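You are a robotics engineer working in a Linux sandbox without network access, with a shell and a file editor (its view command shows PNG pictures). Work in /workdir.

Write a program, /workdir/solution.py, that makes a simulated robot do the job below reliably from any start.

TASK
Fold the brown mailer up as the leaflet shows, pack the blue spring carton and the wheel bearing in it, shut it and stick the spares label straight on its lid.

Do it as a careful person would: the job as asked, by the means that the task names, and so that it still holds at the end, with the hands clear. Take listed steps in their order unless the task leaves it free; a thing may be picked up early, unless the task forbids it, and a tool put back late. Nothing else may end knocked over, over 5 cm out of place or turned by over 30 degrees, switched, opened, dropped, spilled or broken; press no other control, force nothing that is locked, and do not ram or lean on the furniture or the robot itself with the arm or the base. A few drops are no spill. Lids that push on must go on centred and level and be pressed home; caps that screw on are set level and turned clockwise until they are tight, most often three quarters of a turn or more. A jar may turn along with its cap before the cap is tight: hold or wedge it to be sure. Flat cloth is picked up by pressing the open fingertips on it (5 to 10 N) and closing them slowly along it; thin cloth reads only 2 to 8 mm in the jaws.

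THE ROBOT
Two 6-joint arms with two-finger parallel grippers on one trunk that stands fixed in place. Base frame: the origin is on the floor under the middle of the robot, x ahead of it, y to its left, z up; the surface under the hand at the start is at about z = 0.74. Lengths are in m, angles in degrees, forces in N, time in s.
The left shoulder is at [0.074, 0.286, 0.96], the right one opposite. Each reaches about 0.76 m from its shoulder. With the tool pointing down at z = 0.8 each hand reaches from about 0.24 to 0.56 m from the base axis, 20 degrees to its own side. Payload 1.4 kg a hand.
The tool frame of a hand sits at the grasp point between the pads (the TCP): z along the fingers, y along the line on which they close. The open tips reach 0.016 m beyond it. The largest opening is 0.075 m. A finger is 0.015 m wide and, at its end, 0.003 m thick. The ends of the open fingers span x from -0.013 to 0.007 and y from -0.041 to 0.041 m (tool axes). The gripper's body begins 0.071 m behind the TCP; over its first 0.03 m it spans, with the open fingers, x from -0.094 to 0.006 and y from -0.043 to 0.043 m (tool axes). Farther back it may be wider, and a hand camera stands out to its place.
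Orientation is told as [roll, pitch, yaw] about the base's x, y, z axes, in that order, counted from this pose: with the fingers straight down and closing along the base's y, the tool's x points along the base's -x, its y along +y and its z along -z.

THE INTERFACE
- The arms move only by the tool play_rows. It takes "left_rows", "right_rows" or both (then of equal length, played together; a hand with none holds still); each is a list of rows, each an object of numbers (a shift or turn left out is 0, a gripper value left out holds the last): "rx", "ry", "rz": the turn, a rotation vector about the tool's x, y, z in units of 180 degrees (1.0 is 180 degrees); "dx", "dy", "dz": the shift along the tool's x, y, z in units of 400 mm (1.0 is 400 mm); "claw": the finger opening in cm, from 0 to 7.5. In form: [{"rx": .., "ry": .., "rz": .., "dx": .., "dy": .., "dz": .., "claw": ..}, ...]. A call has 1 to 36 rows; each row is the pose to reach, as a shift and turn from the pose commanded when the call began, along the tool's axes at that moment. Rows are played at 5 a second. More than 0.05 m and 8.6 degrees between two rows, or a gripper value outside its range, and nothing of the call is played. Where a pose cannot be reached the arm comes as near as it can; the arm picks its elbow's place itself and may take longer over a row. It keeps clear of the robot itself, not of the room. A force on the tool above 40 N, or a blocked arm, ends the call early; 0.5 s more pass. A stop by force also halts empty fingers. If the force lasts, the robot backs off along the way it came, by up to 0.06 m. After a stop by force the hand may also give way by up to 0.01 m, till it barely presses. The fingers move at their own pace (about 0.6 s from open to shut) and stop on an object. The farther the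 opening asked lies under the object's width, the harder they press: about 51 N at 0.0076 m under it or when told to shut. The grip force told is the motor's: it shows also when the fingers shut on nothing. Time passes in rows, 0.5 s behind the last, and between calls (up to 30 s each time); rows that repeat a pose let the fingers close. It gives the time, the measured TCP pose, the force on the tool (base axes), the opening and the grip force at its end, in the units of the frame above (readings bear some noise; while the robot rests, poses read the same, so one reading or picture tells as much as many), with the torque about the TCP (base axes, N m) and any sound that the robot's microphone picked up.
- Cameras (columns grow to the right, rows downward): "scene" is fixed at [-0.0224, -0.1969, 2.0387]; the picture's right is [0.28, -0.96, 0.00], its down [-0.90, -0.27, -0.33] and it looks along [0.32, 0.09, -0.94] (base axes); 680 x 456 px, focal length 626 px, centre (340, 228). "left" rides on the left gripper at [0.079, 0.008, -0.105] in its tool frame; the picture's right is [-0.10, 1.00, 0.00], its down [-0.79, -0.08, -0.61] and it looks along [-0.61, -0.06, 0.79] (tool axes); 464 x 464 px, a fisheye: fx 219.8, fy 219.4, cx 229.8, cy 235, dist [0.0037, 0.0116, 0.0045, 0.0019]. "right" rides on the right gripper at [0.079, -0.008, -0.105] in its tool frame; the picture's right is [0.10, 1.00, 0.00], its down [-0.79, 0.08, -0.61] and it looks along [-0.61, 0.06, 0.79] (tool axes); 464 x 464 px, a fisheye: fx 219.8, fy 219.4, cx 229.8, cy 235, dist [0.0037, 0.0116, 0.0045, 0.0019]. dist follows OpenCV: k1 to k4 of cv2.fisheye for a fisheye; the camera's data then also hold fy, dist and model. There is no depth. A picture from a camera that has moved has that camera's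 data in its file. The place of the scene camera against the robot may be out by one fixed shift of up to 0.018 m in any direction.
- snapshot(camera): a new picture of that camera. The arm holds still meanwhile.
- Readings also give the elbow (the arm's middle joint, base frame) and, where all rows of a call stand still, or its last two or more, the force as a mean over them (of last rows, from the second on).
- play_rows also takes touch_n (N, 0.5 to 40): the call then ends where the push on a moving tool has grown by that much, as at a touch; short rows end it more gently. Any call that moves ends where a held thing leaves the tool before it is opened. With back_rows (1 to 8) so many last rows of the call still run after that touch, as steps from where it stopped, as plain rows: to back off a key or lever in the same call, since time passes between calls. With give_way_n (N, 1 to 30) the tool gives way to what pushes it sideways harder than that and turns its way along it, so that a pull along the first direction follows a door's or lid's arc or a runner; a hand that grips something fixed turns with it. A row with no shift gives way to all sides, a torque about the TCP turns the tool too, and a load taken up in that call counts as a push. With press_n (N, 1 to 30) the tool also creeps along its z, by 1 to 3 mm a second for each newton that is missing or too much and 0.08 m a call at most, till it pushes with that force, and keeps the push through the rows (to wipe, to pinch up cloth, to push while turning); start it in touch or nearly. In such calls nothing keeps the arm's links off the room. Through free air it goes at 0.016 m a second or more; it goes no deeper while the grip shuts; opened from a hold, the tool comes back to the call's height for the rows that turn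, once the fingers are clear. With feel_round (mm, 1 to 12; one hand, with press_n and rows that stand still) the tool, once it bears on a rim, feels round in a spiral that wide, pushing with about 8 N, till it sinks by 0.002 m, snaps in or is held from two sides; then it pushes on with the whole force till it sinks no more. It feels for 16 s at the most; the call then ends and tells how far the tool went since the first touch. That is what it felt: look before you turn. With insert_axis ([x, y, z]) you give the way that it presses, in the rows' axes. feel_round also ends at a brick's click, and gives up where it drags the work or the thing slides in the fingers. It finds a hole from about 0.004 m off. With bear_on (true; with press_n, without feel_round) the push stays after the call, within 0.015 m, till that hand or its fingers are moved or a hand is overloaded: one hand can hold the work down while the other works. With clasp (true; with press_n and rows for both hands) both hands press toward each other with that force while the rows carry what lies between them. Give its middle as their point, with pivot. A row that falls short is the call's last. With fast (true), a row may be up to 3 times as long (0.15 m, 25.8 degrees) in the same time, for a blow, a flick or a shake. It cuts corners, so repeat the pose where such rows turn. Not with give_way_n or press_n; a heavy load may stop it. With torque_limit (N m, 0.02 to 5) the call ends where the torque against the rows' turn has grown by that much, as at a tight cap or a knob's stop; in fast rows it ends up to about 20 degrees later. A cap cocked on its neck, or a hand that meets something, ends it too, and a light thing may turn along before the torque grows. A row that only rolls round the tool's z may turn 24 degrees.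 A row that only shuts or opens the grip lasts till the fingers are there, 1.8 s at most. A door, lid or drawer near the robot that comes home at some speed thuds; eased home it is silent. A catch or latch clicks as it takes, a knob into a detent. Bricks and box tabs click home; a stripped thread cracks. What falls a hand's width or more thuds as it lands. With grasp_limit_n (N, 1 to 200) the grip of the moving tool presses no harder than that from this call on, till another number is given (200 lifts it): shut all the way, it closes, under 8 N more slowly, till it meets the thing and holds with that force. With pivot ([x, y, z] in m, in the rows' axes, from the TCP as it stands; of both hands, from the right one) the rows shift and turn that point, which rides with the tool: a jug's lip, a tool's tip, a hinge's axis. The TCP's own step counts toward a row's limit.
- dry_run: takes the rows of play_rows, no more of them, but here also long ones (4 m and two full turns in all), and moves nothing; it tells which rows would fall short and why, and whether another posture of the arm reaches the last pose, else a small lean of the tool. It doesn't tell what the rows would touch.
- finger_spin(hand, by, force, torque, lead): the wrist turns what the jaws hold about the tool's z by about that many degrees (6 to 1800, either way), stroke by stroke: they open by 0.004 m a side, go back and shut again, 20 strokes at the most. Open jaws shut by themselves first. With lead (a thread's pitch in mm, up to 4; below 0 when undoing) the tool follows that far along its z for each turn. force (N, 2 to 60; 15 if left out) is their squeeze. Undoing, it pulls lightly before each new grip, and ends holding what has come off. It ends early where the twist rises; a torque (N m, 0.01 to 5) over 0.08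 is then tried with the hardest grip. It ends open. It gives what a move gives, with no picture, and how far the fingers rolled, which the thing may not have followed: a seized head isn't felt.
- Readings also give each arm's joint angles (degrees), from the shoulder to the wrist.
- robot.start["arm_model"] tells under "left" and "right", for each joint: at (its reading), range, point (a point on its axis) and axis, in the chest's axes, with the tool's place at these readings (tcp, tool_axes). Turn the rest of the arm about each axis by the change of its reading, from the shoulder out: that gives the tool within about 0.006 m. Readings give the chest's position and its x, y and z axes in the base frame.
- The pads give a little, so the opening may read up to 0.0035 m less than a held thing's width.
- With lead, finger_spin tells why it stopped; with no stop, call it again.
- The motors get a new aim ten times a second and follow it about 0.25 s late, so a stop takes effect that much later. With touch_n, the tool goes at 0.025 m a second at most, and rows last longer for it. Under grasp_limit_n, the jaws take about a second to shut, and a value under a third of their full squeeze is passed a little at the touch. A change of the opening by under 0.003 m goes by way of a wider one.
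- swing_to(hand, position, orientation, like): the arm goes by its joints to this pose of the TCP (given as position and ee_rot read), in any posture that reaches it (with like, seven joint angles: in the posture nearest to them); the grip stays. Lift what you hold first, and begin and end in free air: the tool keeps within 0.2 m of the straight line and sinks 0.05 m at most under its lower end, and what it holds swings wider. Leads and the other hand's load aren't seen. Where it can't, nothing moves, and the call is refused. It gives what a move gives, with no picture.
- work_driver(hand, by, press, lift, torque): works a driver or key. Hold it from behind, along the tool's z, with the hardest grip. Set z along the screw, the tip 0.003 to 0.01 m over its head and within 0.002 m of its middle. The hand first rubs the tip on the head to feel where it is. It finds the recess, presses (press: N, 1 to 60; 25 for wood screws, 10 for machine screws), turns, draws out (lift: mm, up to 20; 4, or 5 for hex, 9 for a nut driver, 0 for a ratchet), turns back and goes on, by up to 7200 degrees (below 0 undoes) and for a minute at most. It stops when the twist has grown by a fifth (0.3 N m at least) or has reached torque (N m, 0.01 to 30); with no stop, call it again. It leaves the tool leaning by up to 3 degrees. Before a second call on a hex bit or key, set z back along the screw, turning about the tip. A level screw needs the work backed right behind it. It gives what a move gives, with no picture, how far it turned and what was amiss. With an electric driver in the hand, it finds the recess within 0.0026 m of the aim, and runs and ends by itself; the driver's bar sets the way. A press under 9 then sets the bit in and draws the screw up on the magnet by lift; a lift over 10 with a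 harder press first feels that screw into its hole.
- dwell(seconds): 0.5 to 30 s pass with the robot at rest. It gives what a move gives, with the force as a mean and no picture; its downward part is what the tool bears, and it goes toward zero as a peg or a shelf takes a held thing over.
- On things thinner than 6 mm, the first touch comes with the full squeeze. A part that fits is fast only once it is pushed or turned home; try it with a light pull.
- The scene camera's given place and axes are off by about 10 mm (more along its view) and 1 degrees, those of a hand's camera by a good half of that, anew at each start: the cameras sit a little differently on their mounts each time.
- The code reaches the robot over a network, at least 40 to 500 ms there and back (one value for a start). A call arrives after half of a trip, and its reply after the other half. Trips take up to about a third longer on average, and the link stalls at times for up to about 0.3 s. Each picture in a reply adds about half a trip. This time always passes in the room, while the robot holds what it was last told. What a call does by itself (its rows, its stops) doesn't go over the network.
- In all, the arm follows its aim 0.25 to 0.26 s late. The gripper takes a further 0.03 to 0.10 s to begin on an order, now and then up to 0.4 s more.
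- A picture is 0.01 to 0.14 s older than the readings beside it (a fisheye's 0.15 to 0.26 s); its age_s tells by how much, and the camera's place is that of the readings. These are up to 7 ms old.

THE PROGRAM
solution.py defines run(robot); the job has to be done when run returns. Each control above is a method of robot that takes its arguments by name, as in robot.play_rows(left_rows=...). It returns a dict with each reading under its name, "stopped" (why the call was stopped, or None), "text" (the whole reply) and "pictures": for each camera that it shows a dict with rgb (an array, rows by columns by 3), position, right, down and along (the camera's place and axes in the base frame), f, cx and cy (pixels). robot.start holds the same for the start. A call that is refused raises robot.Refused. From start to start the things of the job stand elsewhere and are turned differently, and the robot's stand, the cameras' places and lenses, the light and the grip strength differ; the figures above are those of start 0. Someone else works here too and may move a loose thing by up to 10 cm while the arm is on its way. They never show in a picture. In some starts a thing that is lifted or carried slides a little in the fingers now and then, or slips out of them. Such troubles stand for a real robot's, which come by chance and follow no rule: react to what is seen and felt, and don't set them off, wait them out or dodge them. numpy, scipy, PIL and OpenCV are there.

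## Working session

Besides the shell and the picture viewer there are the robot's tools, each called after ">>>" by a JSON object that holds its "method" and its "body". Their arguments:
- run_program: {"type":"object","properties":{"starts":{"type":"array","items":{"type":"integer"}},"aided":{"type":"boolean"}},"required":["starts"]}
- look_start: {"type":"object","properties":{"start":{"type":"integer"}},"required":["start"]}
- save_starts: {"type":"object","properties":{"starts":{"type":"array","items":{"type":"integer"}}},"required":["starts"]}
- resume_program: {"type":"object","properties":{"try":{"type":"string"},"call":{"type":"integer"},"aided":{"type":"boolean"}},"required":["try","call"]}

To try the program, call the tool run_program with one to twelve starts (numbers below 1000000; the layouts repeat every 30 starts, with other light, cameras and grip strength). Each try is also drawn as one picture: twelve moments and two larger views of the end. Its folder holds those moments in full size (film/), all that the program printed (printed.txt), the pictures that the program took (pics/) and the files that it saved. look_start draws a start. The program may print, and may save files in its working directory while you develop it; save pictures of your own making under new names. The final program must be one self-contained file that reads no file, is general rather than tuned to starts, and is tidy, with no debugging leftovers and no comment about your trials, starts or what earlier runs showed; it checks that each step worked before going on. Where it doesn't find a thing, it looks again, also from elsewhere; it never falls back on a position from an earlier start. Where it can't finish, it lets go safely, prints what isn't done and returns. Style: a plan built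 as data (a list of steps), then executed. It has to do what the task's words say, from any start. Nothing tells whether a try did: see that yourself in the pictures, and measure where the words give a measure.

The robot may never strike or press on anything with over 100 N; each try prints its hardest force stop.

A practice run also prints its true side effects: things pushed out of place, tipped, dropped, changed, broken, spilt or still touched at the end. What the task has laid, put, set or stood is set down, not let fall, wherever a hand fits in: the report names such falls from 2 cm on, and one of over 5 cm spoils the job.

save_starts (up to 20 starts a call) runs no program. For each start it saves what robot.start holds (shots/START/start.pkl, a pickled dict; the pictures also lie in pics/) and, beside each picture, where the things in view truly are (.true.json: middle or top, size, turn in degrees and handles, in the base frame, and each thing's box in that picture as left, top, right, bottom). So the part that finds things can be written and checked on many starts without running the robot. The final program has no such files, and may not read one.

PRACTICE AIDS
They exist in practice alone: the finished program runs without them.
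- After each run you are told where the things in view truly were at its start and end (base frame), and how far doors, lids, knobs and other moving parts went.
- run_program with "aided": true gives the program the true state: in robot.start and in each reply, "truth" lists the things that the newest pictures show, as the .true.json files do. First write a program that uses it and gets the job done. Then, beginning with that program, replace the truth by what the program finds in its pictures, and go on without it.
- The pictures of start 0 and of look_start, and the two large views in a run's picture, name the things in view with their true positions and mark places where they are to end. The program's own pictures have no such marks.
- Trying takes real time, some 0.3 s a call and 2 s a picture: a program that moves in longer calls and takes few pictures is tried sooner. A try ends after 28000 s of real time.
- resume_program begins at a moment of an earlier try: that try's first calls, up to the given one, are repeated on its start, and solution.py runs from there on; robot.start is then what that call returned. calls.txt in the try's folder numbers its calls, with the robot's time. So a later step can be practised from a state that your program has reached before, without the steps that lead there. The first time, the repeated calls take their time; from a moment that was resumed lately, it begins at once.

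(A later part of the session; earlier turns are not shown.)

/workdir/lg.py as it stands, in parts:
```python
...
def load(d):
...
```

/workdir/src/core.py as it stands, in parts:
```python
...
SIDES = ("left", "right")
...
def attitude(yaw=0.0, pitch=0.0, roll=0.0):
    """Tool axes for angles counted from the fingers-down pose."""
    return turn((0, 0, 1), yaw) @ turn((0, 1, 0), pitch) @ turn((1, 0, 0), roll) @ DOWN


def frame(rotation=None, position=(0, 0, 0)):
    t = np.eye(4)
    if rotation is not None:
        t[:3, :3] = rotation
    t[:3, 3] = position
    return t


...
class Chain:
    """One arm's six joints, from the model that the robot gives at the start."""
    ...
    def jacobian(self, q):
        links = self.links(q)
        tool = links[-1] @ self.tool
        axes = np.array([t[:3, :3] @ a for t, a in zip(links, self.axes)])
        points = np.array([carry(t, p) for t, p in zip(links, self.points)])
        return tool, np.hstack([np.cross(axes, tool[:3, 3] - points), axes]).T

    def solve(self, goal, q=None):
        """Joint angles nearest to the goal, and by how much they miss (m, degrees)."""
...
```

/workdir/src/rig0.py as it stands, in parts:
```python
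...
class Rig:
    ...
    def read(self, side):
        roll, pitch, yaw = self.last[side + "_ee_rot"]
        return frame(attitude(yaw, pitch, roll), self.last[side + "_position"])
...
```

```bash
cd /workdir && ls src runs && cat src/core.py
```

```text
runs:
003_start15
004_start12
004_start16
004_start6
004_start7
005_start37
005_start67
005_start7
005_start97
006_start107
006_start17
006_start47
006_start77

src:
core.py
exp.py
flat0.py
rig0.py
tips.py
x0.py
x1.py
x2.py
x3.py
import time

import cv2
import numpy as np
from scipy.spatial.transform import Rotation

SIDES = ("left", "right")
DOWN = np.diag([-1.0, 1.0, -1.0])
UP = np.array([0.0, 0.0, 1.0])
TABLE = 0.74
TIP = 0.016


# ---------------------------------------------------------------- geometry

def unit(v):
    v = np.asarray(v, float)
    return v / np.linalg.norm(v)


def turn(axis, degrees):
    """Rotation matrix about a unit axis."""
    x, y, z = axis
    k = np.array([[0, -z, y], [z, 0, -x], [-y, x, 0]])
    a = np.radians(degrees)
    return np.eye(3) + np.sin(a) * k + (1 - np.cos(a)) * k @ k


def attitude(yaw=0.0, pitch=0.0, roll=0.0):
    """Tool axes for angles counted from the fingers-down pose."""
    return turn((0, 0, 1), yaw) @ turn((0, 1, 0), pitch) @ turn((1, 0, 0), roll) @ DOWN


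def frame(rotation=None, position=(0, 0, 0)):
    t = np.eye(4)
    if rotation is not None:
        t[:3, :3] = rotation
    t[:3, 3] = position
    return t


def inverse(t):
    return frame(t[:3, :3].T, -t[:3, :3].T @ t[:3, 3])


def carry(t, points):
    return np.asarray(points, float) @ t[:3, :3].T + t[:3, 3]


def about(axis, point, degrees):
    r = turn(axis, degrees)
    return frame(r, np.asarray(point) - r @ point)


def rotvec(rotation):
    return Rotation.from_matrix(rotation).as_rotvec()


def nudge(v):
    """Frame of a shift v[:3] and a rotation vector v[3:]."""
    return frame(Rotation.from_rotvec(v[3:6]).as_matrix(), v[:3])


def blend(a, b, share):
    w = rotvec(a[:3, :3].T @ b[:3, :3])
    return frame(a[:3, :3] @ Rotation.from_rotvec(w * share).as_matrix(),
                 a[:3, 3] + share * (b[:3, 3] - a[:3, 3]))


def apart(a, b):
    """Distance (m) and angle (degrees) between two frames."""
    return (np.linalg.norm(a[:3, 3] - b[:3, 3]),
            np.degrees(np.linalg.norm(rotvec(a[:3, :3].T @ b[:3, :3]))))


def wrap(degrees):
    return (degrees + 180.0) % 360.0 - 180.0


# -------------------------------------------------------------- kinematics

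class Chain:
    """One arm's six joints, from the model that the robot gives at the start."""

    def __init__(self, start, side):
        model = start["arm_model"][side]
        keep = [i for i, a in enumerate(model["axis"]) if np.linalg.norm(a) > 0.5]
        self.keep = keep
        self.at = np.array(model["at"])[keep]
        self.limits = np.array(model["range"])[keep]
        self.axes = [unit(model["axis"][i]) for i in keep]
        chest = np.array(start["chest position"])
        self.points = [np.array(model["point"][i]) + chest for i in keep]
        u, _, v = np.linalg.svd(np.array(model["tool_axes"]).T)
        self.tool = frame(u @ v, np.array(model["tcp"]) + chest)

    def links(self, q):
        t, out = np.eye(4), []
        for axis, point, angle in zip(self.axes, self.points, q - self.at):
            t = t @ about(axis, point, angle)
            out.append(t)
        return out

    def forward(self, q):
        return self.links(q)[-1] @ self.tool

    def jacobian(self, q):
        links = self.links(q)
        tool = links[-1] @ self.tool
        axes = np.array([t[:3, :3] @ a for t, a in zip(links, self.axes)])
        points = np.array([carry(t, p) for t, p in zip(links, self.points)])
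        return tool, np.hstack([np.cross(axes, tool[:3, 3] - points), axes]).T

    def solve(self, goal, q=None):
        """Joint angles nearest to the goal, and by how much they miss (m, degrees)."""
        q = (self.at if q is None else q).copy()
        for _ in range(40):
            tool, jac = self.jacobian(q)
            miss = np.r_[goal[:3, 3] - tool[:3, 3], rotvec(goal[:3, :3] @ tool[:3, :3].T)]
            if np.abs(miss).max() < 1e-4:
                break
            w = np.array([1, 1, 1, 0.2, 0.2, 0.2])
            jw = jac * w[:, None]
            step = np.degrees(np.linalg.solve(jw.T @ jw + 1e-4 * np.eye(6), jw.T @ (miss * w)))
            step *= min(1.0, 25.0 / np.abs(step).max())
            q = np.clip(q + step, self.limits[:, 0], self.limits[:, 1])
        return q, apart(self.forward(q), goal)


# ----------------------------------------------------------------- cameras

class View:
    """A picture with its lens and its place."""

    def __init__(self, data):
        self.rgb = np.asarray(data["rgb"])
        u, _, v = np.linalg.svd(np.array([data["right"], data["down"], data["along"]], float).T)
        self.pose = frame(u @ v, data["position"])
        self.f = np.array([data["f"], data.get("fy", data["f"])], float)
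        self.centre = np.array([data["cx"], data["cy"]], float)
        self.dist = np.array(data["dist"], float) if "dist" in data else None

    def bend(self, angle):
        k, a = self.dist, angle * angle
        return angle * (1 + a * (k[0] + a * (k[1] + a * (k[2] + a * k[3]))))

    def pixels(self, local):
        """Pixels of points given in the camera's own frame."""
        if self.dist is None:
            return local[..., :2] / np.maximum(local[..., 2:], 1e-6) * self.f + self.centre
        r = np.linalg.norm(local[..., :2], axis=-1, keepdims=True) + 1e-12
        return local[..., :2] / r * self.bend(np.arctan2(r, local[..., 2:])) * self.f + self.centre

    def project(self, points):
        return self.pixels(carry(inverse(self.pose), points))

    def rays(self, pixels):
        """Unit rays, in the camera's own frame."""
        xy = (np.asarray(pixels, float) - self.centre) / self.f
        r = np.linalg.norm(xy, axis=-1, keepdims=True) + 1e-12
        if self.dist is None:
            angle = np.arctan(r)
        else:
            angle = r.copy()
            for _ in range(8):
                angle -= 0.8 * (self.bend(angle) - r)
        return np.concatenate([xy / r * np.sin(angle), np.cos(angle)], -1)

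    def onto(self, pixels, height):
        rays = self.rays(pixels) @ self.pose[:3, :3].T
        return self.pose[:3, 3] + rays * ((height - self.pose[2, 3]) / rays[..., 2:])
```

```bash
cd /workdir && cat src/rig0.py src/exp.py src/x3.py src/flat0.py src/tips.py
```

```text
import pickle
LOG = []
class Rig:
    def __init__(self, robot):
        self.robot = robot
        self.last = robot.start
        self.aim = {s: self.read(s) for s in SIDES}
        self.n = 0
        self.log('start', robot.start)
    def log(self, what, r, **kw):
        d = {k: v for k, v in r.items() if k != 'pictures'}
        d.update(what=what, n=self.n, aim={s: a.copy() for s, a in self.aim.items()}, real=time.time(), **kw)
        d['pictures'] = {c: {k: v for k, v in p.items()} for c, p in r.get('pictures', {}).items()}
        with open('log.pkl', 'ab') as f:
            pickle.dump(d, f)
    def read(self, side):
        roll, pitch, yaw = self.last[side + "_ee_rot"]
        return frame(attitude(yaw, pitch, roll), self.last[side + "_position"])
    def play(self, paths, tag='', **kw):
        n = max(len(p) for p in paths.values())
        paths = {s: p + [p[-1]] * (n - len(p)) for s, p in paths.items()}
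        for k in range(0, n, 36):
            rows = {}
            for s, p in paths.items():
                rows[s + '_rows'] = []
                for pose, claw in p[k:k + 36]:
                    d = inverse(self.aim[s]) @ pose
                    row = dict(zip(("dx", "dy", "dz", "rx", "ry", "rz"), map(float, [*d[:3, 3] / 0.4, *rotvec(d[:3, :3]) / np.pi])))
                    if claw is not None:
                        row["claw"] = float(claw) * 100
                    rows[s + '_rows'].append(row)
            self.last = self.robot.play_rows(**rows, **kw); self.n += 1
            for s, p in paths.items():
                self.aim[s] = self.read(s) if self.last['stopped'] else p[k:k + 36][-1][0]
            self.log('play', self.last, tag=tag, kw=kw, sides=list(paths))
            if self.last['stopped']: break
        return self.last
    def line(self, a, b, claw=None, step=0.045, hold=0, ang=8.0):
        d, w = apart(a, b)
        n = max(1, int(np.ceil(max(d / step, w / ang))))
        return [(blend(a, b, (i + 1) / n), claw) for i in range(n)] + [(b, claw)] * hold
    def go(self, side, pose, claw=None, step=0.045, hold=0, tag='', **kw):
        return self.play({side: self.line(self.aim[side], pose, claw, step, hold)}, tag=tag, **kw)
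    def snap(self, cam, tag=''):
        r = self.robot.snapshot(camera=cam); self.n += 1
        self.log('snap', r, tag=tag)
        self.truth = r.get('truth')
        return View(r['pictures'][cam])
def tip_at(p, R): return frame(R, np.asarray(p, float) - R[:, 2] * TIP)

import os
from scipy.optimize import least_squares
START=int(os.getcwd().split('start')[-1].split('_')[0].split('-')[0]) if 'start' in os.getcwd() else 0
def nominal(side):
    g=1 if side=='left' else -1
    u,_,v=np.linalg.svd(np.array([[-0.0977*g,-0.7858,-0.6107],[0.9952,-0.077*g,-0.06*g],[0,-0.6136,0.7896]]))
    return frame(u@v,[0.0792,0.0078*g,-0.1049])
class X(Rig):
    def __init__(s,robot):
        super().__init__(robot); s.fix={k:np.eye(4) for k in SIDES}; s.mount={k:nominal(k) for k in SIDES}; s.box=None; s.names={}
    def see_mount(s,v,side):
        m=nominal(side); px,q,cor=find_tips(v,m,side)
        f=least_squares(lambda x:np.r_[(v.pixels(carry(inverse(frame(None,x[:3])@m@nudge(np.r_[0,0,0,x[3:]])),cor))-px).ravel()/.3,x[:3]/.005,x[3:]/.004],np.zeros(6),x_scale=.01)
        s.mount[side]=frame(None,f.x[:3])@m@nudge(np.r_[0,0,0,f.x[3:]])
    def look(s,side,mount=False,first=False):
        v=s.snap(side)
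        if mount: s.see_mount(v,side)
        read=v.pose@inverse(nominal(side))
        T,n,med,C=fit(v,s.box,T=s.fix[side]@read@s.mount[side],ranges=(30,20,12,7,4,3,3) if first else (10,6,4,3,3))
        if n>60: s.fix[side]=T@inverse(s.mount[side])@inverse(read)
        s.note('look',side,n,'tip',(carry(inverse(s.box)@s.fix[side]@read,[0,0,TIP])*1000).round(1))
    def note(s,*a):
        with open('notes.txt','a') as f: print(' '.join(' '.join(map(str,(s.n,*a))).split()).replace('[ ','['),file=f)
    def P(s,side,p,yaw,pitch,roll,at=(0,0,TIP)):
        # p in mm, box frame; yaw counted from box +y
        R=turn(UP,90)@attitude(yaw,pitch,roll)
        return inverse(s.fix[side])@s.box@frame(R,np.array(p)/1000-R@np.array(at))
    def path(s,side,poses,claw=None,step=0.045,hold=0):
        out=[];a=s.aim[side]
        for b in poses: out+=s.line(a,b,claw,step); a=b
        return out+[out[-1]]*hold
    def do(s,paths,tag='',**kw):
        r=s.play(paths,tag=tag,**kw)
        for k in r:
            if 'reach' in k or 'stopped ' in k: s.note('!!',k[:12],r[k][:90]); 
        for side in paths:
            if side+' hand out of reach, approached as far as the arm can' in r: s.aim[side]=s.read(side)
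        s.state(tag,list(paths)); return r
    def mv(s,side,poses,claw=None,step=0.045,hold=0,tag='',**kw):
        return s.do({side:s.path(side,poses,claw,step,hold)},tag,**kw)
    def state(s,tag,sides=()):
        r=s.last; o=[]
        for side in sides:
            w=inverse(s.box)@s.fix[side]
            o.append(side[0].upper()+str((carry(w@s.read(side),[0,0,TIP])*1000).round(0).astype(int))+'e'+str(((carry(w@s.aim[side],[0,0,TIP])-carry(w@s.read(side),[0,0,TIP]))*1000).round(0).astype(int))+'g%.0f/%.0f'%(r[side+'_finger_gap']*1000,r[side+'_gripper_force'])+'F'+str((s.box[:3,:3].T@r.get(side+'_mean force',r[side+'_contact_force'])).round(0).astype(int)))
        T={x['name']:x for x in r.get('truth',[])}
        ang=' '.join('%s=%.0f'%(''.join(w[0] for w in n[13:].split()),x['now']) for n,x in T.items() if 'now' in x and abs(x['now'])>0.6)
        m=T.get('brown mailer')
        if tag: s.note(tag,r['t'],*o,ang,m and 'box%s %d %d'%((carry(inverse(s.box),m['centre'])*1000).round(0).astype(int),m['yaw'],m['tilt']))
def run(robot):
    x=X(robot); x.box=boxof(robot.start['truth']); V=START//30
    for s in SIDES: x.see_mount(View(robot.start['pictures'][s]),s)
    L,R='left','right'
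    park={s:frame(DOWN,[0.3,0.35*g,0.92]) for s,g in zip(SIDES,(1,-1))}
    goal=frame(turn(UP,-90),[0.40,0.0,TABLE])
    dp=lambda z:x.P(L,(0,10,z),-50,-10,0)
    x.do({L:x.path(L,[dp(50)]),R:x.path(R,[park[R]])})
    x.look(L,first=True)
    pen=(8,16,12,4)[V]
    x.mv(L,[dp(3-pen)],step=.02,hold=2,tag='press')
    b0=x.box; P=[]
    for t in np.linspace(0,1,9)[1:]: x.box=blend(b0,goal,t); P.append(dp(3-pen))
    x.mv(L,P,hold=2,tag='turn')
    x.mv(L,[dp(50)],tag='up')
    x.snap('scene'); x.box=boxof(x.truth)
    def arc(th,r,X=-50): return (X,-56.5-r*np.cos(np.radians(th)),1.5+r*np.sin(np.radians(th)))
    rp=lambda p:x.P(R,p,90,-30,0)
    if V in (0,1):
        pit=(-20,-5)[V]
        # inner finger is on tool +y (box +y)
        pp=lambda z,roll,g=74:x.P(L,(-30,-46,z),-90,pit,roll,at=(0.004,g/2000,TIP))
        x.mv(L,[pp(15,3)],claw=0.074,hold=1); x.look(L)
        x.mv(L,[pp(-14,3)],step=.015,hold=2,tag='down'); x.look(L)
        x.mv(L,[pp(-14,3,66)],claw=0.0,hold=5,tag='shut',grasp_limit_n=(5,8)[V]); x.snap(L)
        for roll in (-4,-12,-20,-28):
            x.mv(L,[pp(-14,roll,max(20,x.last['left_finger_gap']*1000))],hold=2,tag='roll%d'%roll)
        x.snap(L)
        x.mv(L,[pp(-14,-28,74)],claw=0.074,hold=2,tag='open')
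        x.mv(L,[pp(-14,0,74)],hold=2,tag='level')
        for g in (55,40,25,10):
            x.mv(L,[pp(-14,0,g)],claw=g/1000,hold=3,tag='close',step=.005,grasp_limit_n=15)
        x.snap(L)
        x.mv(L,[pp(-14,0,60)],claw=0.06,hold=3,tag='open',step=.01)
        x.mv(L,[pp(80,0,60)],hold=1,tag='up')
    lp=lambda p:x.P(L,p,-90,-25,0)
    x.do({L:x.path(L,[lp((-50,-130,70)),lp((-50,-122,12))],claw=0,hold=2),R:x.path(R,[rp((50,10,70)),rp((50,10,15))],claw=0,hold=2)})
    x.look(L); x.look(R,first=True)
    x.mv(R,[rp((50,10,-12))],step=.01,hold=1,tag='hold'); x.box=boxof(x.last['truth'])
    if V>=2:
        x.mv(L,[lp((-50,-121,-1))],step=.005,hold=1,tag='down')
        push=(20,30)[V-2]
        x.mv(L,[lp((-50,-119+push,1))],step=.005,hold=2,tag='push'); x.look(L)
        for th in (8,16,28):
            x.mv(L,[lp(np.add(arc(th,59),(0,push-3,0)))],step=.004,hold=2,tag='lift%d'%th)
        x.snap(L)
    else:
        x.mv(L,[lp((-50,-90,8))],step=.01,hold=1,tag='under')
    for th in (90,120,150):
        x.mv(L,[lp(arc(t,42)) for t in range(th-40,th+1,10)],hold=2,tag=str(th))
        if th==120: x.snap('scene')
        x.mv(L,[lp(arc(t,42)) for t in range(th,th-81,-10)],hold=2,tag='rel')
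    x.last=robot.dwell(seconds=4); x.state('dwell')
    x.snap(R)
half=np.array([(0,-106.5),(5,-108),(8.5,-111.5),(10,-115.5),(90,-115.5),(90,-113),(118,-111.5),(142,-99),(142,-64),(139,-61),(93,-60),(93,-58),(153,-58),(153,-53.5),(217,-52),(217,-41),(221.5,-40),(221.5,-20),(217,-19),
 (217,19),(221.5,20),(221.5,40),(217,41),(217,52),(153,53.5),(153,58),(93,58),(93,60),(139,61),(142,64),(142,99),(118,111.5),(90,113),(90,115.7),(83,118),(100,126),(118,143),(132,168),(132,203),(83,219),(82,226),(77,226),(77,260),(72,273),(60,279),(0,279)])/1000
OUT=np.vstack([half,(half*[-1,1])[::-1][1:-1]])
def samples(step=0.005):
    P,N=[],[]
    for a,b in zip(OUT,np.roll(OUT,-1,0)):
        L=np.linalg.norm(b-a)
        if L<0.012: continue
        m=(a+b)/2
        if abs(abs(m[1])-0.059)<0.003 and abs(m[0])<0.14: continue
        n=int(L/step); t=(b-a)/L
        for k in range(n): P.append(a+(b-a)*(k+.5)/n); N.append([t[1],-t[0]])
    return np.array(P),np.array(N)
P2,N2=samples()
def brown(rgb):
    im=cv2.GaussianBlur(rgb.astype('f4'),(0,0),0.7); l=np.log(im+6)
    return l[...,0]-l[...,2], im.mean(-1)
def samp(im,uv): return cv2.remap(im,uv[...,0].astype('f4'),uv[...,1].astype('f4'),cv2.INTER_LINEAR,borderMode=cv2.BORDER_REPLICATE)
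def fit(view,box,T=None,ranges=(30,20,12,7,4,3,3),dbg=None):
    rb,lum=brown(view.rgb); blue=cv2.GaussianBlur(view.rgb[...,2].astype('f4'),(0,0),0.7)
    T=view.pose.copy() if T is None else T
    for rg in ranges:
        loc=inverse(T)@box; eye=inverse(loc)[:3,3]
        face=((eye[:2]-P2)*N2).sum(1)>0
        P=np.c_[P2,np.where(face,0.0,0.003)]; Q=carry(loc,P)
        uv=view.pixels(Q); tv=view.pixels(carry(loc,P+1e-4*np.c_[-N2[:,1],N2[:,0],0*N2[:,0]]))-uv; ov=view.pixels(carry(loc,P+1e-4*np.c_[N2,0*N2[:,0]]))-uv
        n=np.c_[tv[:,1],-tv[:,0]]; n/=np.linalg.norm(n,axis=1,keepdims=True); n*=np.sign((n*ov).sum(1))[:,None]
        s=np.arange(-rg-3,rg+3.01,0.5); g=uv[:,None]+n[:,None]*s[None,:,None]
        b=samp(blue,g); c=samp(rb,g); l=samp(lum,g)
        gr=(b[:,8:-4]-b[:,4:-8]); dc=c[:,:-12]-c[:,12:]
        sc=gr*(dc>0.15)*(l[:,12:]>l[:,:-12])*(l[:,:-12]>0.45*l[:,12:]); k=sc.argmax(1); i=np.arange(len(k))
        ok=(sc[i,k]>12)&(k>0)&(k<sc.shape[1]-1)&(Q[:,2]>0)&(np.linalg.norm(uv-view.centre,axis=1)<(225 if view.dist is not None else 999))
        k=np.clip(k,1,sc.shape[1]-2); a0,a1,a2=gr[i,k-1],gr[i,k],gr[i,k+1]
        d=s[6:-6][k]+0.5*np.clip(0.5*(a0-a2)/(a0-2*a1+a2-1e-6),-1,1)
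        J=np.stack([((view.pixels(carry(inverse(nudge(e*1e-5)),Q))-uv)*n).sum(1)/1e-5 for e in np.eye(6)],1)[ok]; d=d[ok]
        x=np.zeros(6)
        for it in range(8):
            r=d-J@x; w=1/(1+(r/max(0.5,rg/6 if it>2 else rg))**2)
            H=J.T@(J*w[:,None])+np.diag([1/.02**2]*3+[1/.1**2]*3); x=np.linalg.solve(H,J.T@(w*d))
        T=T@nudge(x)
    r=d-J@x
    if dbg is not None:
        im=cv2.resize(view.rgb[...,::-1],None,fx=2,fy=2)
        for p,o in zip(uv,ok): cv2.circle(im,(int(p[0]*2+.5),int(p[1]*2+.5)),1,(0,255,0) if o else (0,0,255),-1)
        dbg.append(im)
    return T,int((np.abs(r)<1).sum()),np.median(np.abs(r)),np.linalg.inv(H)
def boxof(truth):
    T={x['name']:x for x in truth}; m=T['brown mailer']; c=np.array(m['centre'])[:2]
    ref={'left inner wall':(-188.2,0),'right inner wall':(188.2,0),'front wall':(0,-85.7),'back wall':(0,86.2),'lid':(0,170.4),'left front ear':(-114.8,-84.6),'right front ear':(114.8,-84.6),'left back ear':(-114.8,84.6),'right back ear':(114.8,84.6),'left outer wall':(-123,0),'right outer wall':(123,0)}
    A=[(0,0)];B=[c]
    for k,v in ref.items():
        if 'brown mailer '+k in T and abs(T['brown mailer '+k]['now'])<2: A.append(np.array(v)/1000); B.append(T['brown mailer '+k]['centre'][:2])
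    A=np.array(A)@[1,1j];B=np.array(B)@[1,1j]; z=((B-B.mean())*np.conj(A-A.mean())).sum(); z=z/abs(z) if len(A)>2 else np.exp(1j*np.radians(m['yaw'])); o=B.mean()-z*A.mean()
    return frame(turn(UP,np.degrees(np.angle(z))),[o.real,o.imag,TABLE])


# Outlines of the two open fingertips in the left hand's picture, in pixels from each tip's end.
TIP_OUTLINES = ([(5.0, 30.0), (4.8, 14.0), (1.8, 0.6), (-1.8, 0.0), (-18.8, 28.0)],
                [(19.5, 27.5), (1.8, 0.0), (-1.9, 0.7), (-2.3, 16.0), (-0.8, 30.0)])
TIP_CORNER = np.array([0.0059, 0.0392, 0.016])


def sample(image, pixels):
    return cv2.remap(image, pixels[..., 0].astype("f4"), pixels[..., 1].astype("f4"),
                     cv2.INTER_LINEAR, borderMode=cv2.BORDER_REPLICATE)


def find_tip(shade, outline, guess):
    """Pixel of a dark fingertip's end near the guess, and how well its outline stands out."""
    points, normals = [], []
    for a, b in zip(outline[:-1], outline[1:]):
        length = np.linalg.norm(b - a)
        count = int(length) if length > 5 else 14
        points += [a + (b - a) * (k + 0.5) / count for k in range(count)]
        normals += [np.array([a[1] - b[1], b[0] - a[0]]) / length] * count
    points, normals = np.array(points), np.array(normals)
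    normals *= np.sign(((points - [0, 20]) * normals).sum(1).mean())
    best = np.asarray(guess, float)
    for reach, step in ((26, 1.0), (1.5, 0.15)):
        ticks = np.arange(-reach, reach + step / 2, step)
        shifts = best + np.stack(np.meshgrid(ticks, ticks), -1).reshape(-1, 2)
        at = shifts[:, None] + points
        inner, outer = sample(shade, at - 0.8 * normals), sample(shade, at + 0.8 * normals)
        score = (np.clip(outer - inner, -0.2, None) / (outer + inner + 10)).mean(1) if step == 1 else (outer - inner).mean(1)
        if step == 1:
            quality = score.max()
        best = shifts[score.argmax()]
    return best, quality


def find_tips(view, mount, side):
    """Pixels of the two open fingertips; the first is the one on the tool's -y."""
    shade = cv2.GaussianBlur(view.rgb[..., :2].astype("f4").mean(-1), (0, 0), 0.6)
    outlines = [np.array(o) for o in TIP_OUTLINES]
    if side == "right":
        outlines = [o * [-1, 1] for o in outlines[::-1]]
    corners = np.array([TIP_CORNER * [1, -1, 1], TIP_CORNER])
    guesses = view.pixels(carry(inverse(mount), corners))
    found = [find_tip(shade, o, g) for o, g in zip(outlines, guesses)]
    return np.array([f[0] for f in found]), min(f[1] for f in found), corners
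```

```bash
cd /workdir && cat runs/006_start47/notes.txt; ls runs/006_start47 runs/006_start47/pics runs/006_start47/film
```

```text
2 look left 154 tip [3.3 10.4 53.3]
3 press 5.3 L[2 10 5]e[-2 0 -18]g75/0F[-1 -3 6] box[0 0 1] -112 0
4 turn 8.2 L[24 17 6]e[-24 -7 -19]g75/0F[4 1 4] box[11 -3 1] -113 0
5 up 9.4 L[2 6 47]e[-2 4 3]g75/0F[1 0 -1] box[10 -3 2] -113 0
8 look left 103 tip [-24.5 -87.3 16.9]
9 !! stopped in r the force on the tool passed its limit at 40 N (the readings are from after the stop); the
9 down 14.6 L[-25 -84 2]e[0 0 0]g75/0F[0 0 1] box[-1 0 2] -113 0
10 look left 95 tip [-24.6 -86. -0.7]
11 shut 17.2 L[-26 -82 0]e[0 3 -15]g63/8F[1 -3 10] box[0 2 2] -113 0
13 roll-4 19.1 L[-26 -82 5]e[-1 5 -17]g62/7F[0 -5 9] fw=8 box[0 2 1] -113 0
14 roll-12 21.7 L[-25 -77 10]e[-1 0 -17]g39/0F[0 -3 7] box[0 -1 2] -113 0
15 roll-20 23.7 L[-25 -69 10]e[-2 5 -17]g3/0F[1 -1 6] box[-2 -8 2] -112 0
16 !! left hand ou row 2 (row 2: joint 4 at its end (1 is at the shoulder); short by 0.005 m and 3.0 degrees)
16 roll-28 25.0 L[-24 -67 11]e[0 0 0]g0/42F[1 -2 5] box[-1 -9 2] -112 0
18 open 26.9 L[-26 -97 29]e[-2 18 -26]g73/0F[3 0 13] box[-1 -9 2] -112 0
19 level 29.0 L[-26 -98 3]e[0 15 -17]g73/0F[3 -7 22] box[-2 -5 1] -112 0
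20 close 30.8 L[-26 -81 2]e[0 8 -16]g54/0F[2 -9 21] box[-2 3 2] -112 0
21 close 32.7 L[-26 -72 2]e[0 6 -16]g39/0F[2 -7 19] box[-2 5 2] -112 0
22 close 34.5 L[-26 -64 3]e[0 6 -16]g25/0F[2 -7 18] box[-2 5 2] -112 0
23 close 36.4 L[-25 -57 3]e[-1 6 -16]g10/0F[2 -7 18] box[-2 5 2] -112 0
25 open 38.9 L[-27 -71 1]e[1 -5 -15]g59/0F[2 -3 19] box[-2 12 2] -113 0
26 up 40.6 L[-26 -68 59]e[0 -8 21]g60/0F[0 -1 0] box[-2 12 2] -113 0
27 !! stopped in r the force on the tool passed its limit at 40 N (the readings are from after the stop); the
28 look left 112 tip [-49.6 -123.5 4.4]
29 look right 201 tip [207. 14.8 116.4]
30 hold 49.0 R[51 17 6]e[-1 -7 -18]g0/38F[5 -2 10] box[-15 16 1] -114 0
31 under 51.3 L[-46 -101 10]e[-4 11 -2]g42/0F[1 -3 3] box[0 1 1] -114 0
32 90 53.5 L[-47 -56 44]e[-3 0 0]g42/0F[1 -4 0] box[0 1 1] -114 0
33 rel 56.6 L[-49 -96 11]e[-1 -2 -2]g42/0F[0 0 1] box[-1 1 1] -114 0
34 120 59.0 L[-46 -36 39]e[-4 1 -1]g42/0F[0 -2 0] box[-1 1 1] -114 0
36 rel 62.6 L[-49 -89 27]e[-1 1 2]g42/0F[0 2 -1] box[-1 1 1] -114 0
37 150 65.0 L[-47 -22 24]e[-3 2 -2]g42/0F[0 -2 0] box[-1 1 1] -114 0
38 rel 68.1 L[-49 -73 38]e[-1 2 3]g42/0F[0 3 -1] box[-1 1 1] -114 0
38 dwell 72.9 box[-1 1 1] -114 0
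runs/006_start47:
calls.txt
film
film.png
log.pkl
notes.txt
pics
printed.txt
solution.py

runs/006_start47/film:
00_0s.png
01_5s.png
02_10s.png
03_22s.png
04_27s.png
05_33s.png
06_39s.png
07_49s.png
08_57s.png
09_65s.png
10_73s.png
11_74s.png

runs/006_start47/pics:
000_left.json
000_left.png
000_right.json
000_right.png
000_scene.json
000_scene.png
002_left.json
002_left.png
007_scene.json
007_scene.png
009_left.json
009_left.png
011_left.json
011_left.png
014_left.json
014_left.png
020_left.json
020_left.png
029_left.json
029_left.png
034_left.json
034_left.png
035_right.json
035_right.png
043_scene.json
043_scene.png
050_right.json
050_right.png
```

View /workdir/start0/pics/000_scene.png

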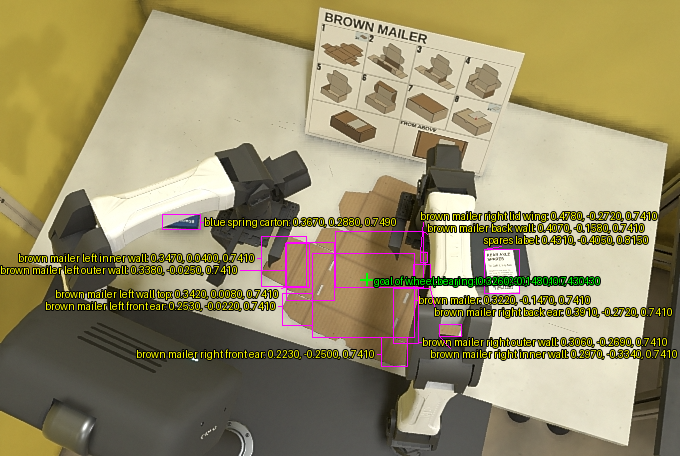

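```bash
cd /workdir && python -c "
import cv2,numpy as np
f=['011_left','014_left','020_left','029_left','035_right','050_right']
ims=[cv2.imread('runs/006_start47/pics/%s.png'%k) for k in f]
cv2.imwrite('v/a.png',np.vstack([np.hstack(ims[:3]),np.hstack(ims[3:])]))
"; cat runs/006_start47/calls.txt | head -30; cat shots/0/pics/000_scene.true.json | head -c 2500
```

```text
1 2.8 s play_rows
2 3.1 s snapshot
3 5.3 s play_rows
4 8.2 s play_rows
5 9.4 s play_rows
6 9.8 s snapshot
7 12.6 s play_rows
8 12.9 s snapshot
9 14.6 s play_rows
10 14.9 s snapshot
11 17.2 s play_rows
12 17.5 s snapshot
13 19.1 s play_rows
14 21.7 s play_rows
15 23.7 s play_rows
16 25.0 s play_rows
17 25.3 s snapshot
18 26.9 s play_rows
19 29.0 s play_rows
20 30.8 s play_rows
21 32.7 s play_rows
22 34.5 s play_rows
23 36.4 s play_rows
24 36.7 s snapshot
25 38.9 s play_rows
26 40.6 s play_rows
27 42.8 s play_rows
28 43.1 s snapshot
29 43.6 s snapshot
30 49.0 s play_rows
{"time_s": 0.0, "things": [{"name": "brown mailer", "centre": [0.322, -0.147, 0.741], "size": [0.186, 0.113, 0.003], "yaw": -98.0, "tilt": 0, "foot_top_z": [0.74, 0.743], "box": [312, 253, 414, 337]}, {"name": "blue spring carton", "centre": [0.367, 0.288, 0.749], "size": [0.085, 0.045, 0.019], "yaw": 104.0, "tilt": 0, "foot_top_z": [0.74, 0.759], "box": [162, 214, 200, 229]}, {"name": "brown mailer inside", "top": [0.326, -0.148, 0.743], "size": [0.142, 0.086], "yaw": -98.0}, {"name": "wheel bearing", "centre": [0.511, 0.111, 0.748], "size": [0.047, 0.046, 0.017], "yaw": -177.0, "tilt": 0, "foot_top_z": [0.74, 0.757]}, {"name": "spares label", "centre": [0.431, -0.405, 0.815], "size": [0.06, 0.09, 0.0], "yaw": -70.0, "tilt": 0, "foot_top_z": [0.814, 0.816], "box": [484, 249, 519, 293]}, {"name": "brown mailer right back ear", "centre":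 [0.391, -0.272, 0.741], "handles": [[0.384, -0.291, 0.741]], "moves": "turns", "axis": [-0.99, 0.13, 0.0], "pivot": [0.396, -0.248, 0.741], "now": 0.0, "shut_open": [90.0, 0.0], "box": [413, 264, 430, 288]}, {"name": "brown mailer right outer wall", "centre": [0.306, -0.269, 0.741], "moves": "turns", "axis": [-0.99, 0.13, 0.0], "pivot": [0.309, -0.239, 0.741], "now": -0.0, "shut_open": [90.0, 0.0], "box": [393, 288, 418, 343]}, {"name": "brown mailer right wall top", "centre": [0.301, -0.301, 0.741], "moves": "turns", "axis": [-0.99, 0.13, 0.0], "pivot": [0.302, -0.298, 0.741], "now": 0.0, "shut_open": [90.0, 0.0]}, {"name": "brown mailer back wall", "centre": [0.407, -0.158, 0.741], "moves": "turns", "axis": [-0.13, -0.99, 0.0], "pivot": [0.378, -0.154, 0.741], "now": -0.0, "shut_open": [90.0, 0.0], "box": [335, 231, 423, 287]}, {"name": "brown mailer right inner wall", "centre": [0.297, -0.334, 0.741], "handles": [[0.294, -0.355, 0.741]], "moves": "turns", "axis": [-0.99, 0.13, 0.0], "pivot": [0.301, -0.305, 0.741], "now": 0.0, "shut_open": [90.0, 0.0], "box": [439, 324, 461, 336]}, {"name": "brown mailer left inner wall", "centre": [0.347, 0.04, 0.741], "handles": [[0.349, 0.061, 0.741]], "moves": "turns", "axis": [0.99, -0.13, 0.0], "pivot": [0.343, 0.011, 0.741], "now": 0.0, "shut_open": [90.0, 0.0], "box": [261, 236, 306, 286]}, {"name": "brown mailer left front ear", "centre": [0.253, -0.022, 0.741], "handles": [[0.259, -0.003, 0.741]], "moves": "turns", "axis": [0.99, -0.13, 0.0], "pivot": [0.248, -0.046, 0.741], "now": -0.0, "shut_open": [90.0, 0.0], "box": [282, 293, 312, 325]}, {"name": "brown mailer left wall to
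```

View /workdir/v/a.png

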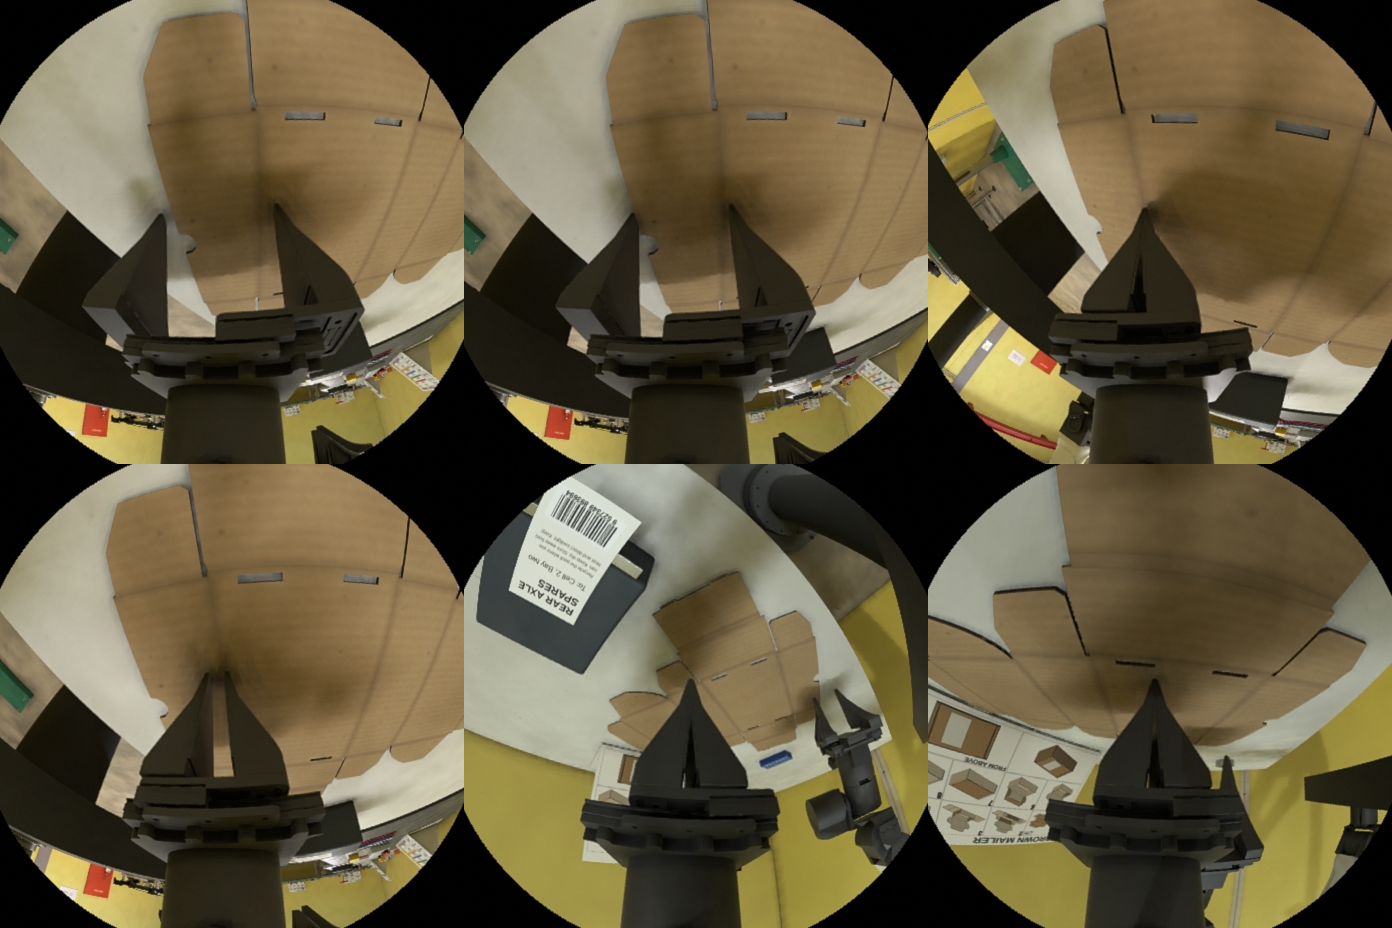

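View /workdir/runs/006_start47/film.png

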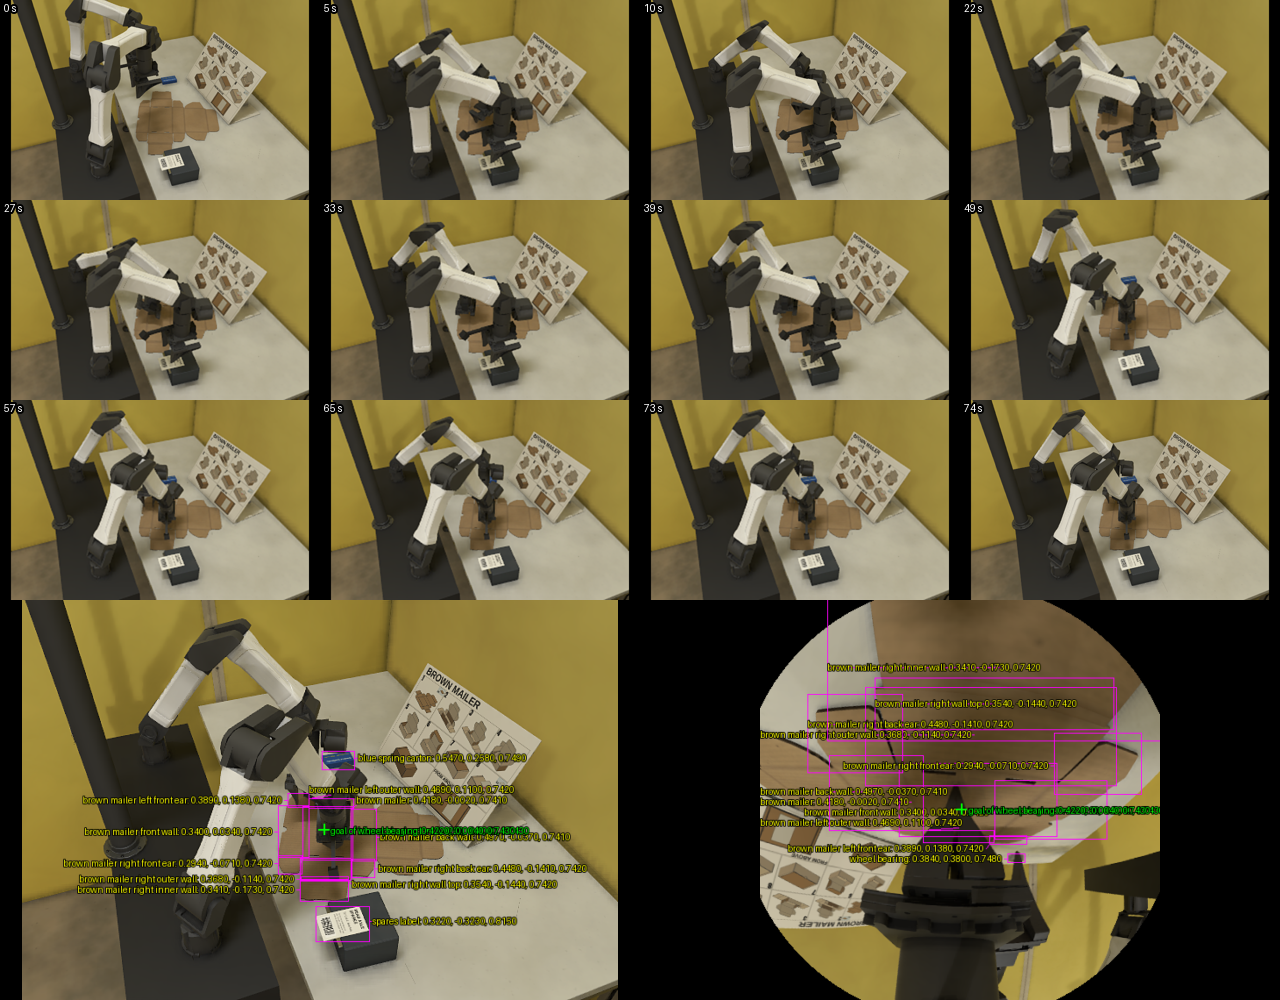

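```bash
cd /workdir && cat lg.py && cat > t_kp.py <<'E'
import sys,glob,numpy as np
exec(open('src/core.py').read())
from lg import load
D={s:[] for s in SIDES}
for run in sorted(glob.glob('runs/00[4-6]_*')):
    L=load(run[5:]); st=L[0]
    for s in SIDES:
        ch=Chain(st,s)
        for r in L[1:]:
            if r['what']!='play' or r['stopped'] or any('reach' in k for k in r): continue
            q=np.array(r[s+'_joint angles'])[ch.keep]
            roll,pitch,yaw=r[s+'_ee_rot']; rd=frame(attitude(yaw,pitch,roll),r[s+'_position'])
            q,_=ch.solve(rd,q)
            qa,m=ch.solve(r['aim'][s],q)
            if m[0]>1e-3: continue
            T,J=ch.jacobian(q)
            W=np.r_[r.get(s+'_mean force',r[s+'_contact_force']),r[s+'_wrist_torque']]
            D[s].append(np.r_[np.radians(qa-q),J.T@W])
print(ch.limits, ch.at)
import matplotlib; 
E
python t_kp.py 2>&1 | tail -12
```

```text
import pickle,sys,glob,numpy as np
np.set_printoptions(suppress=True,linewidth=200,precision=4)
def load(d):
    if not d.startswith('runs/'): d='runs/'+d
    out=[]
    with open(d+'/log.pkl','rb') as f:
        while True:
            try: out.append(pickle.load(f))
            except EOFError: break
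    return out
[[-148.  173.]
 [ -88.  118.]
 [   2.  175.]
 [ -88.   88.]
 [   2.  178.]
 [-118.  118.]] [35.93 24.3  80.56 74.75 90.3  35.77]
Traceback (most recent call last):
  File "/workdir/t_kp.py", line 20, in <module>
    import matplotlib;
    ^^^^^^^^^^^^^^^^^
ModuleNotFoundError: No module named 'matplotlib'
```

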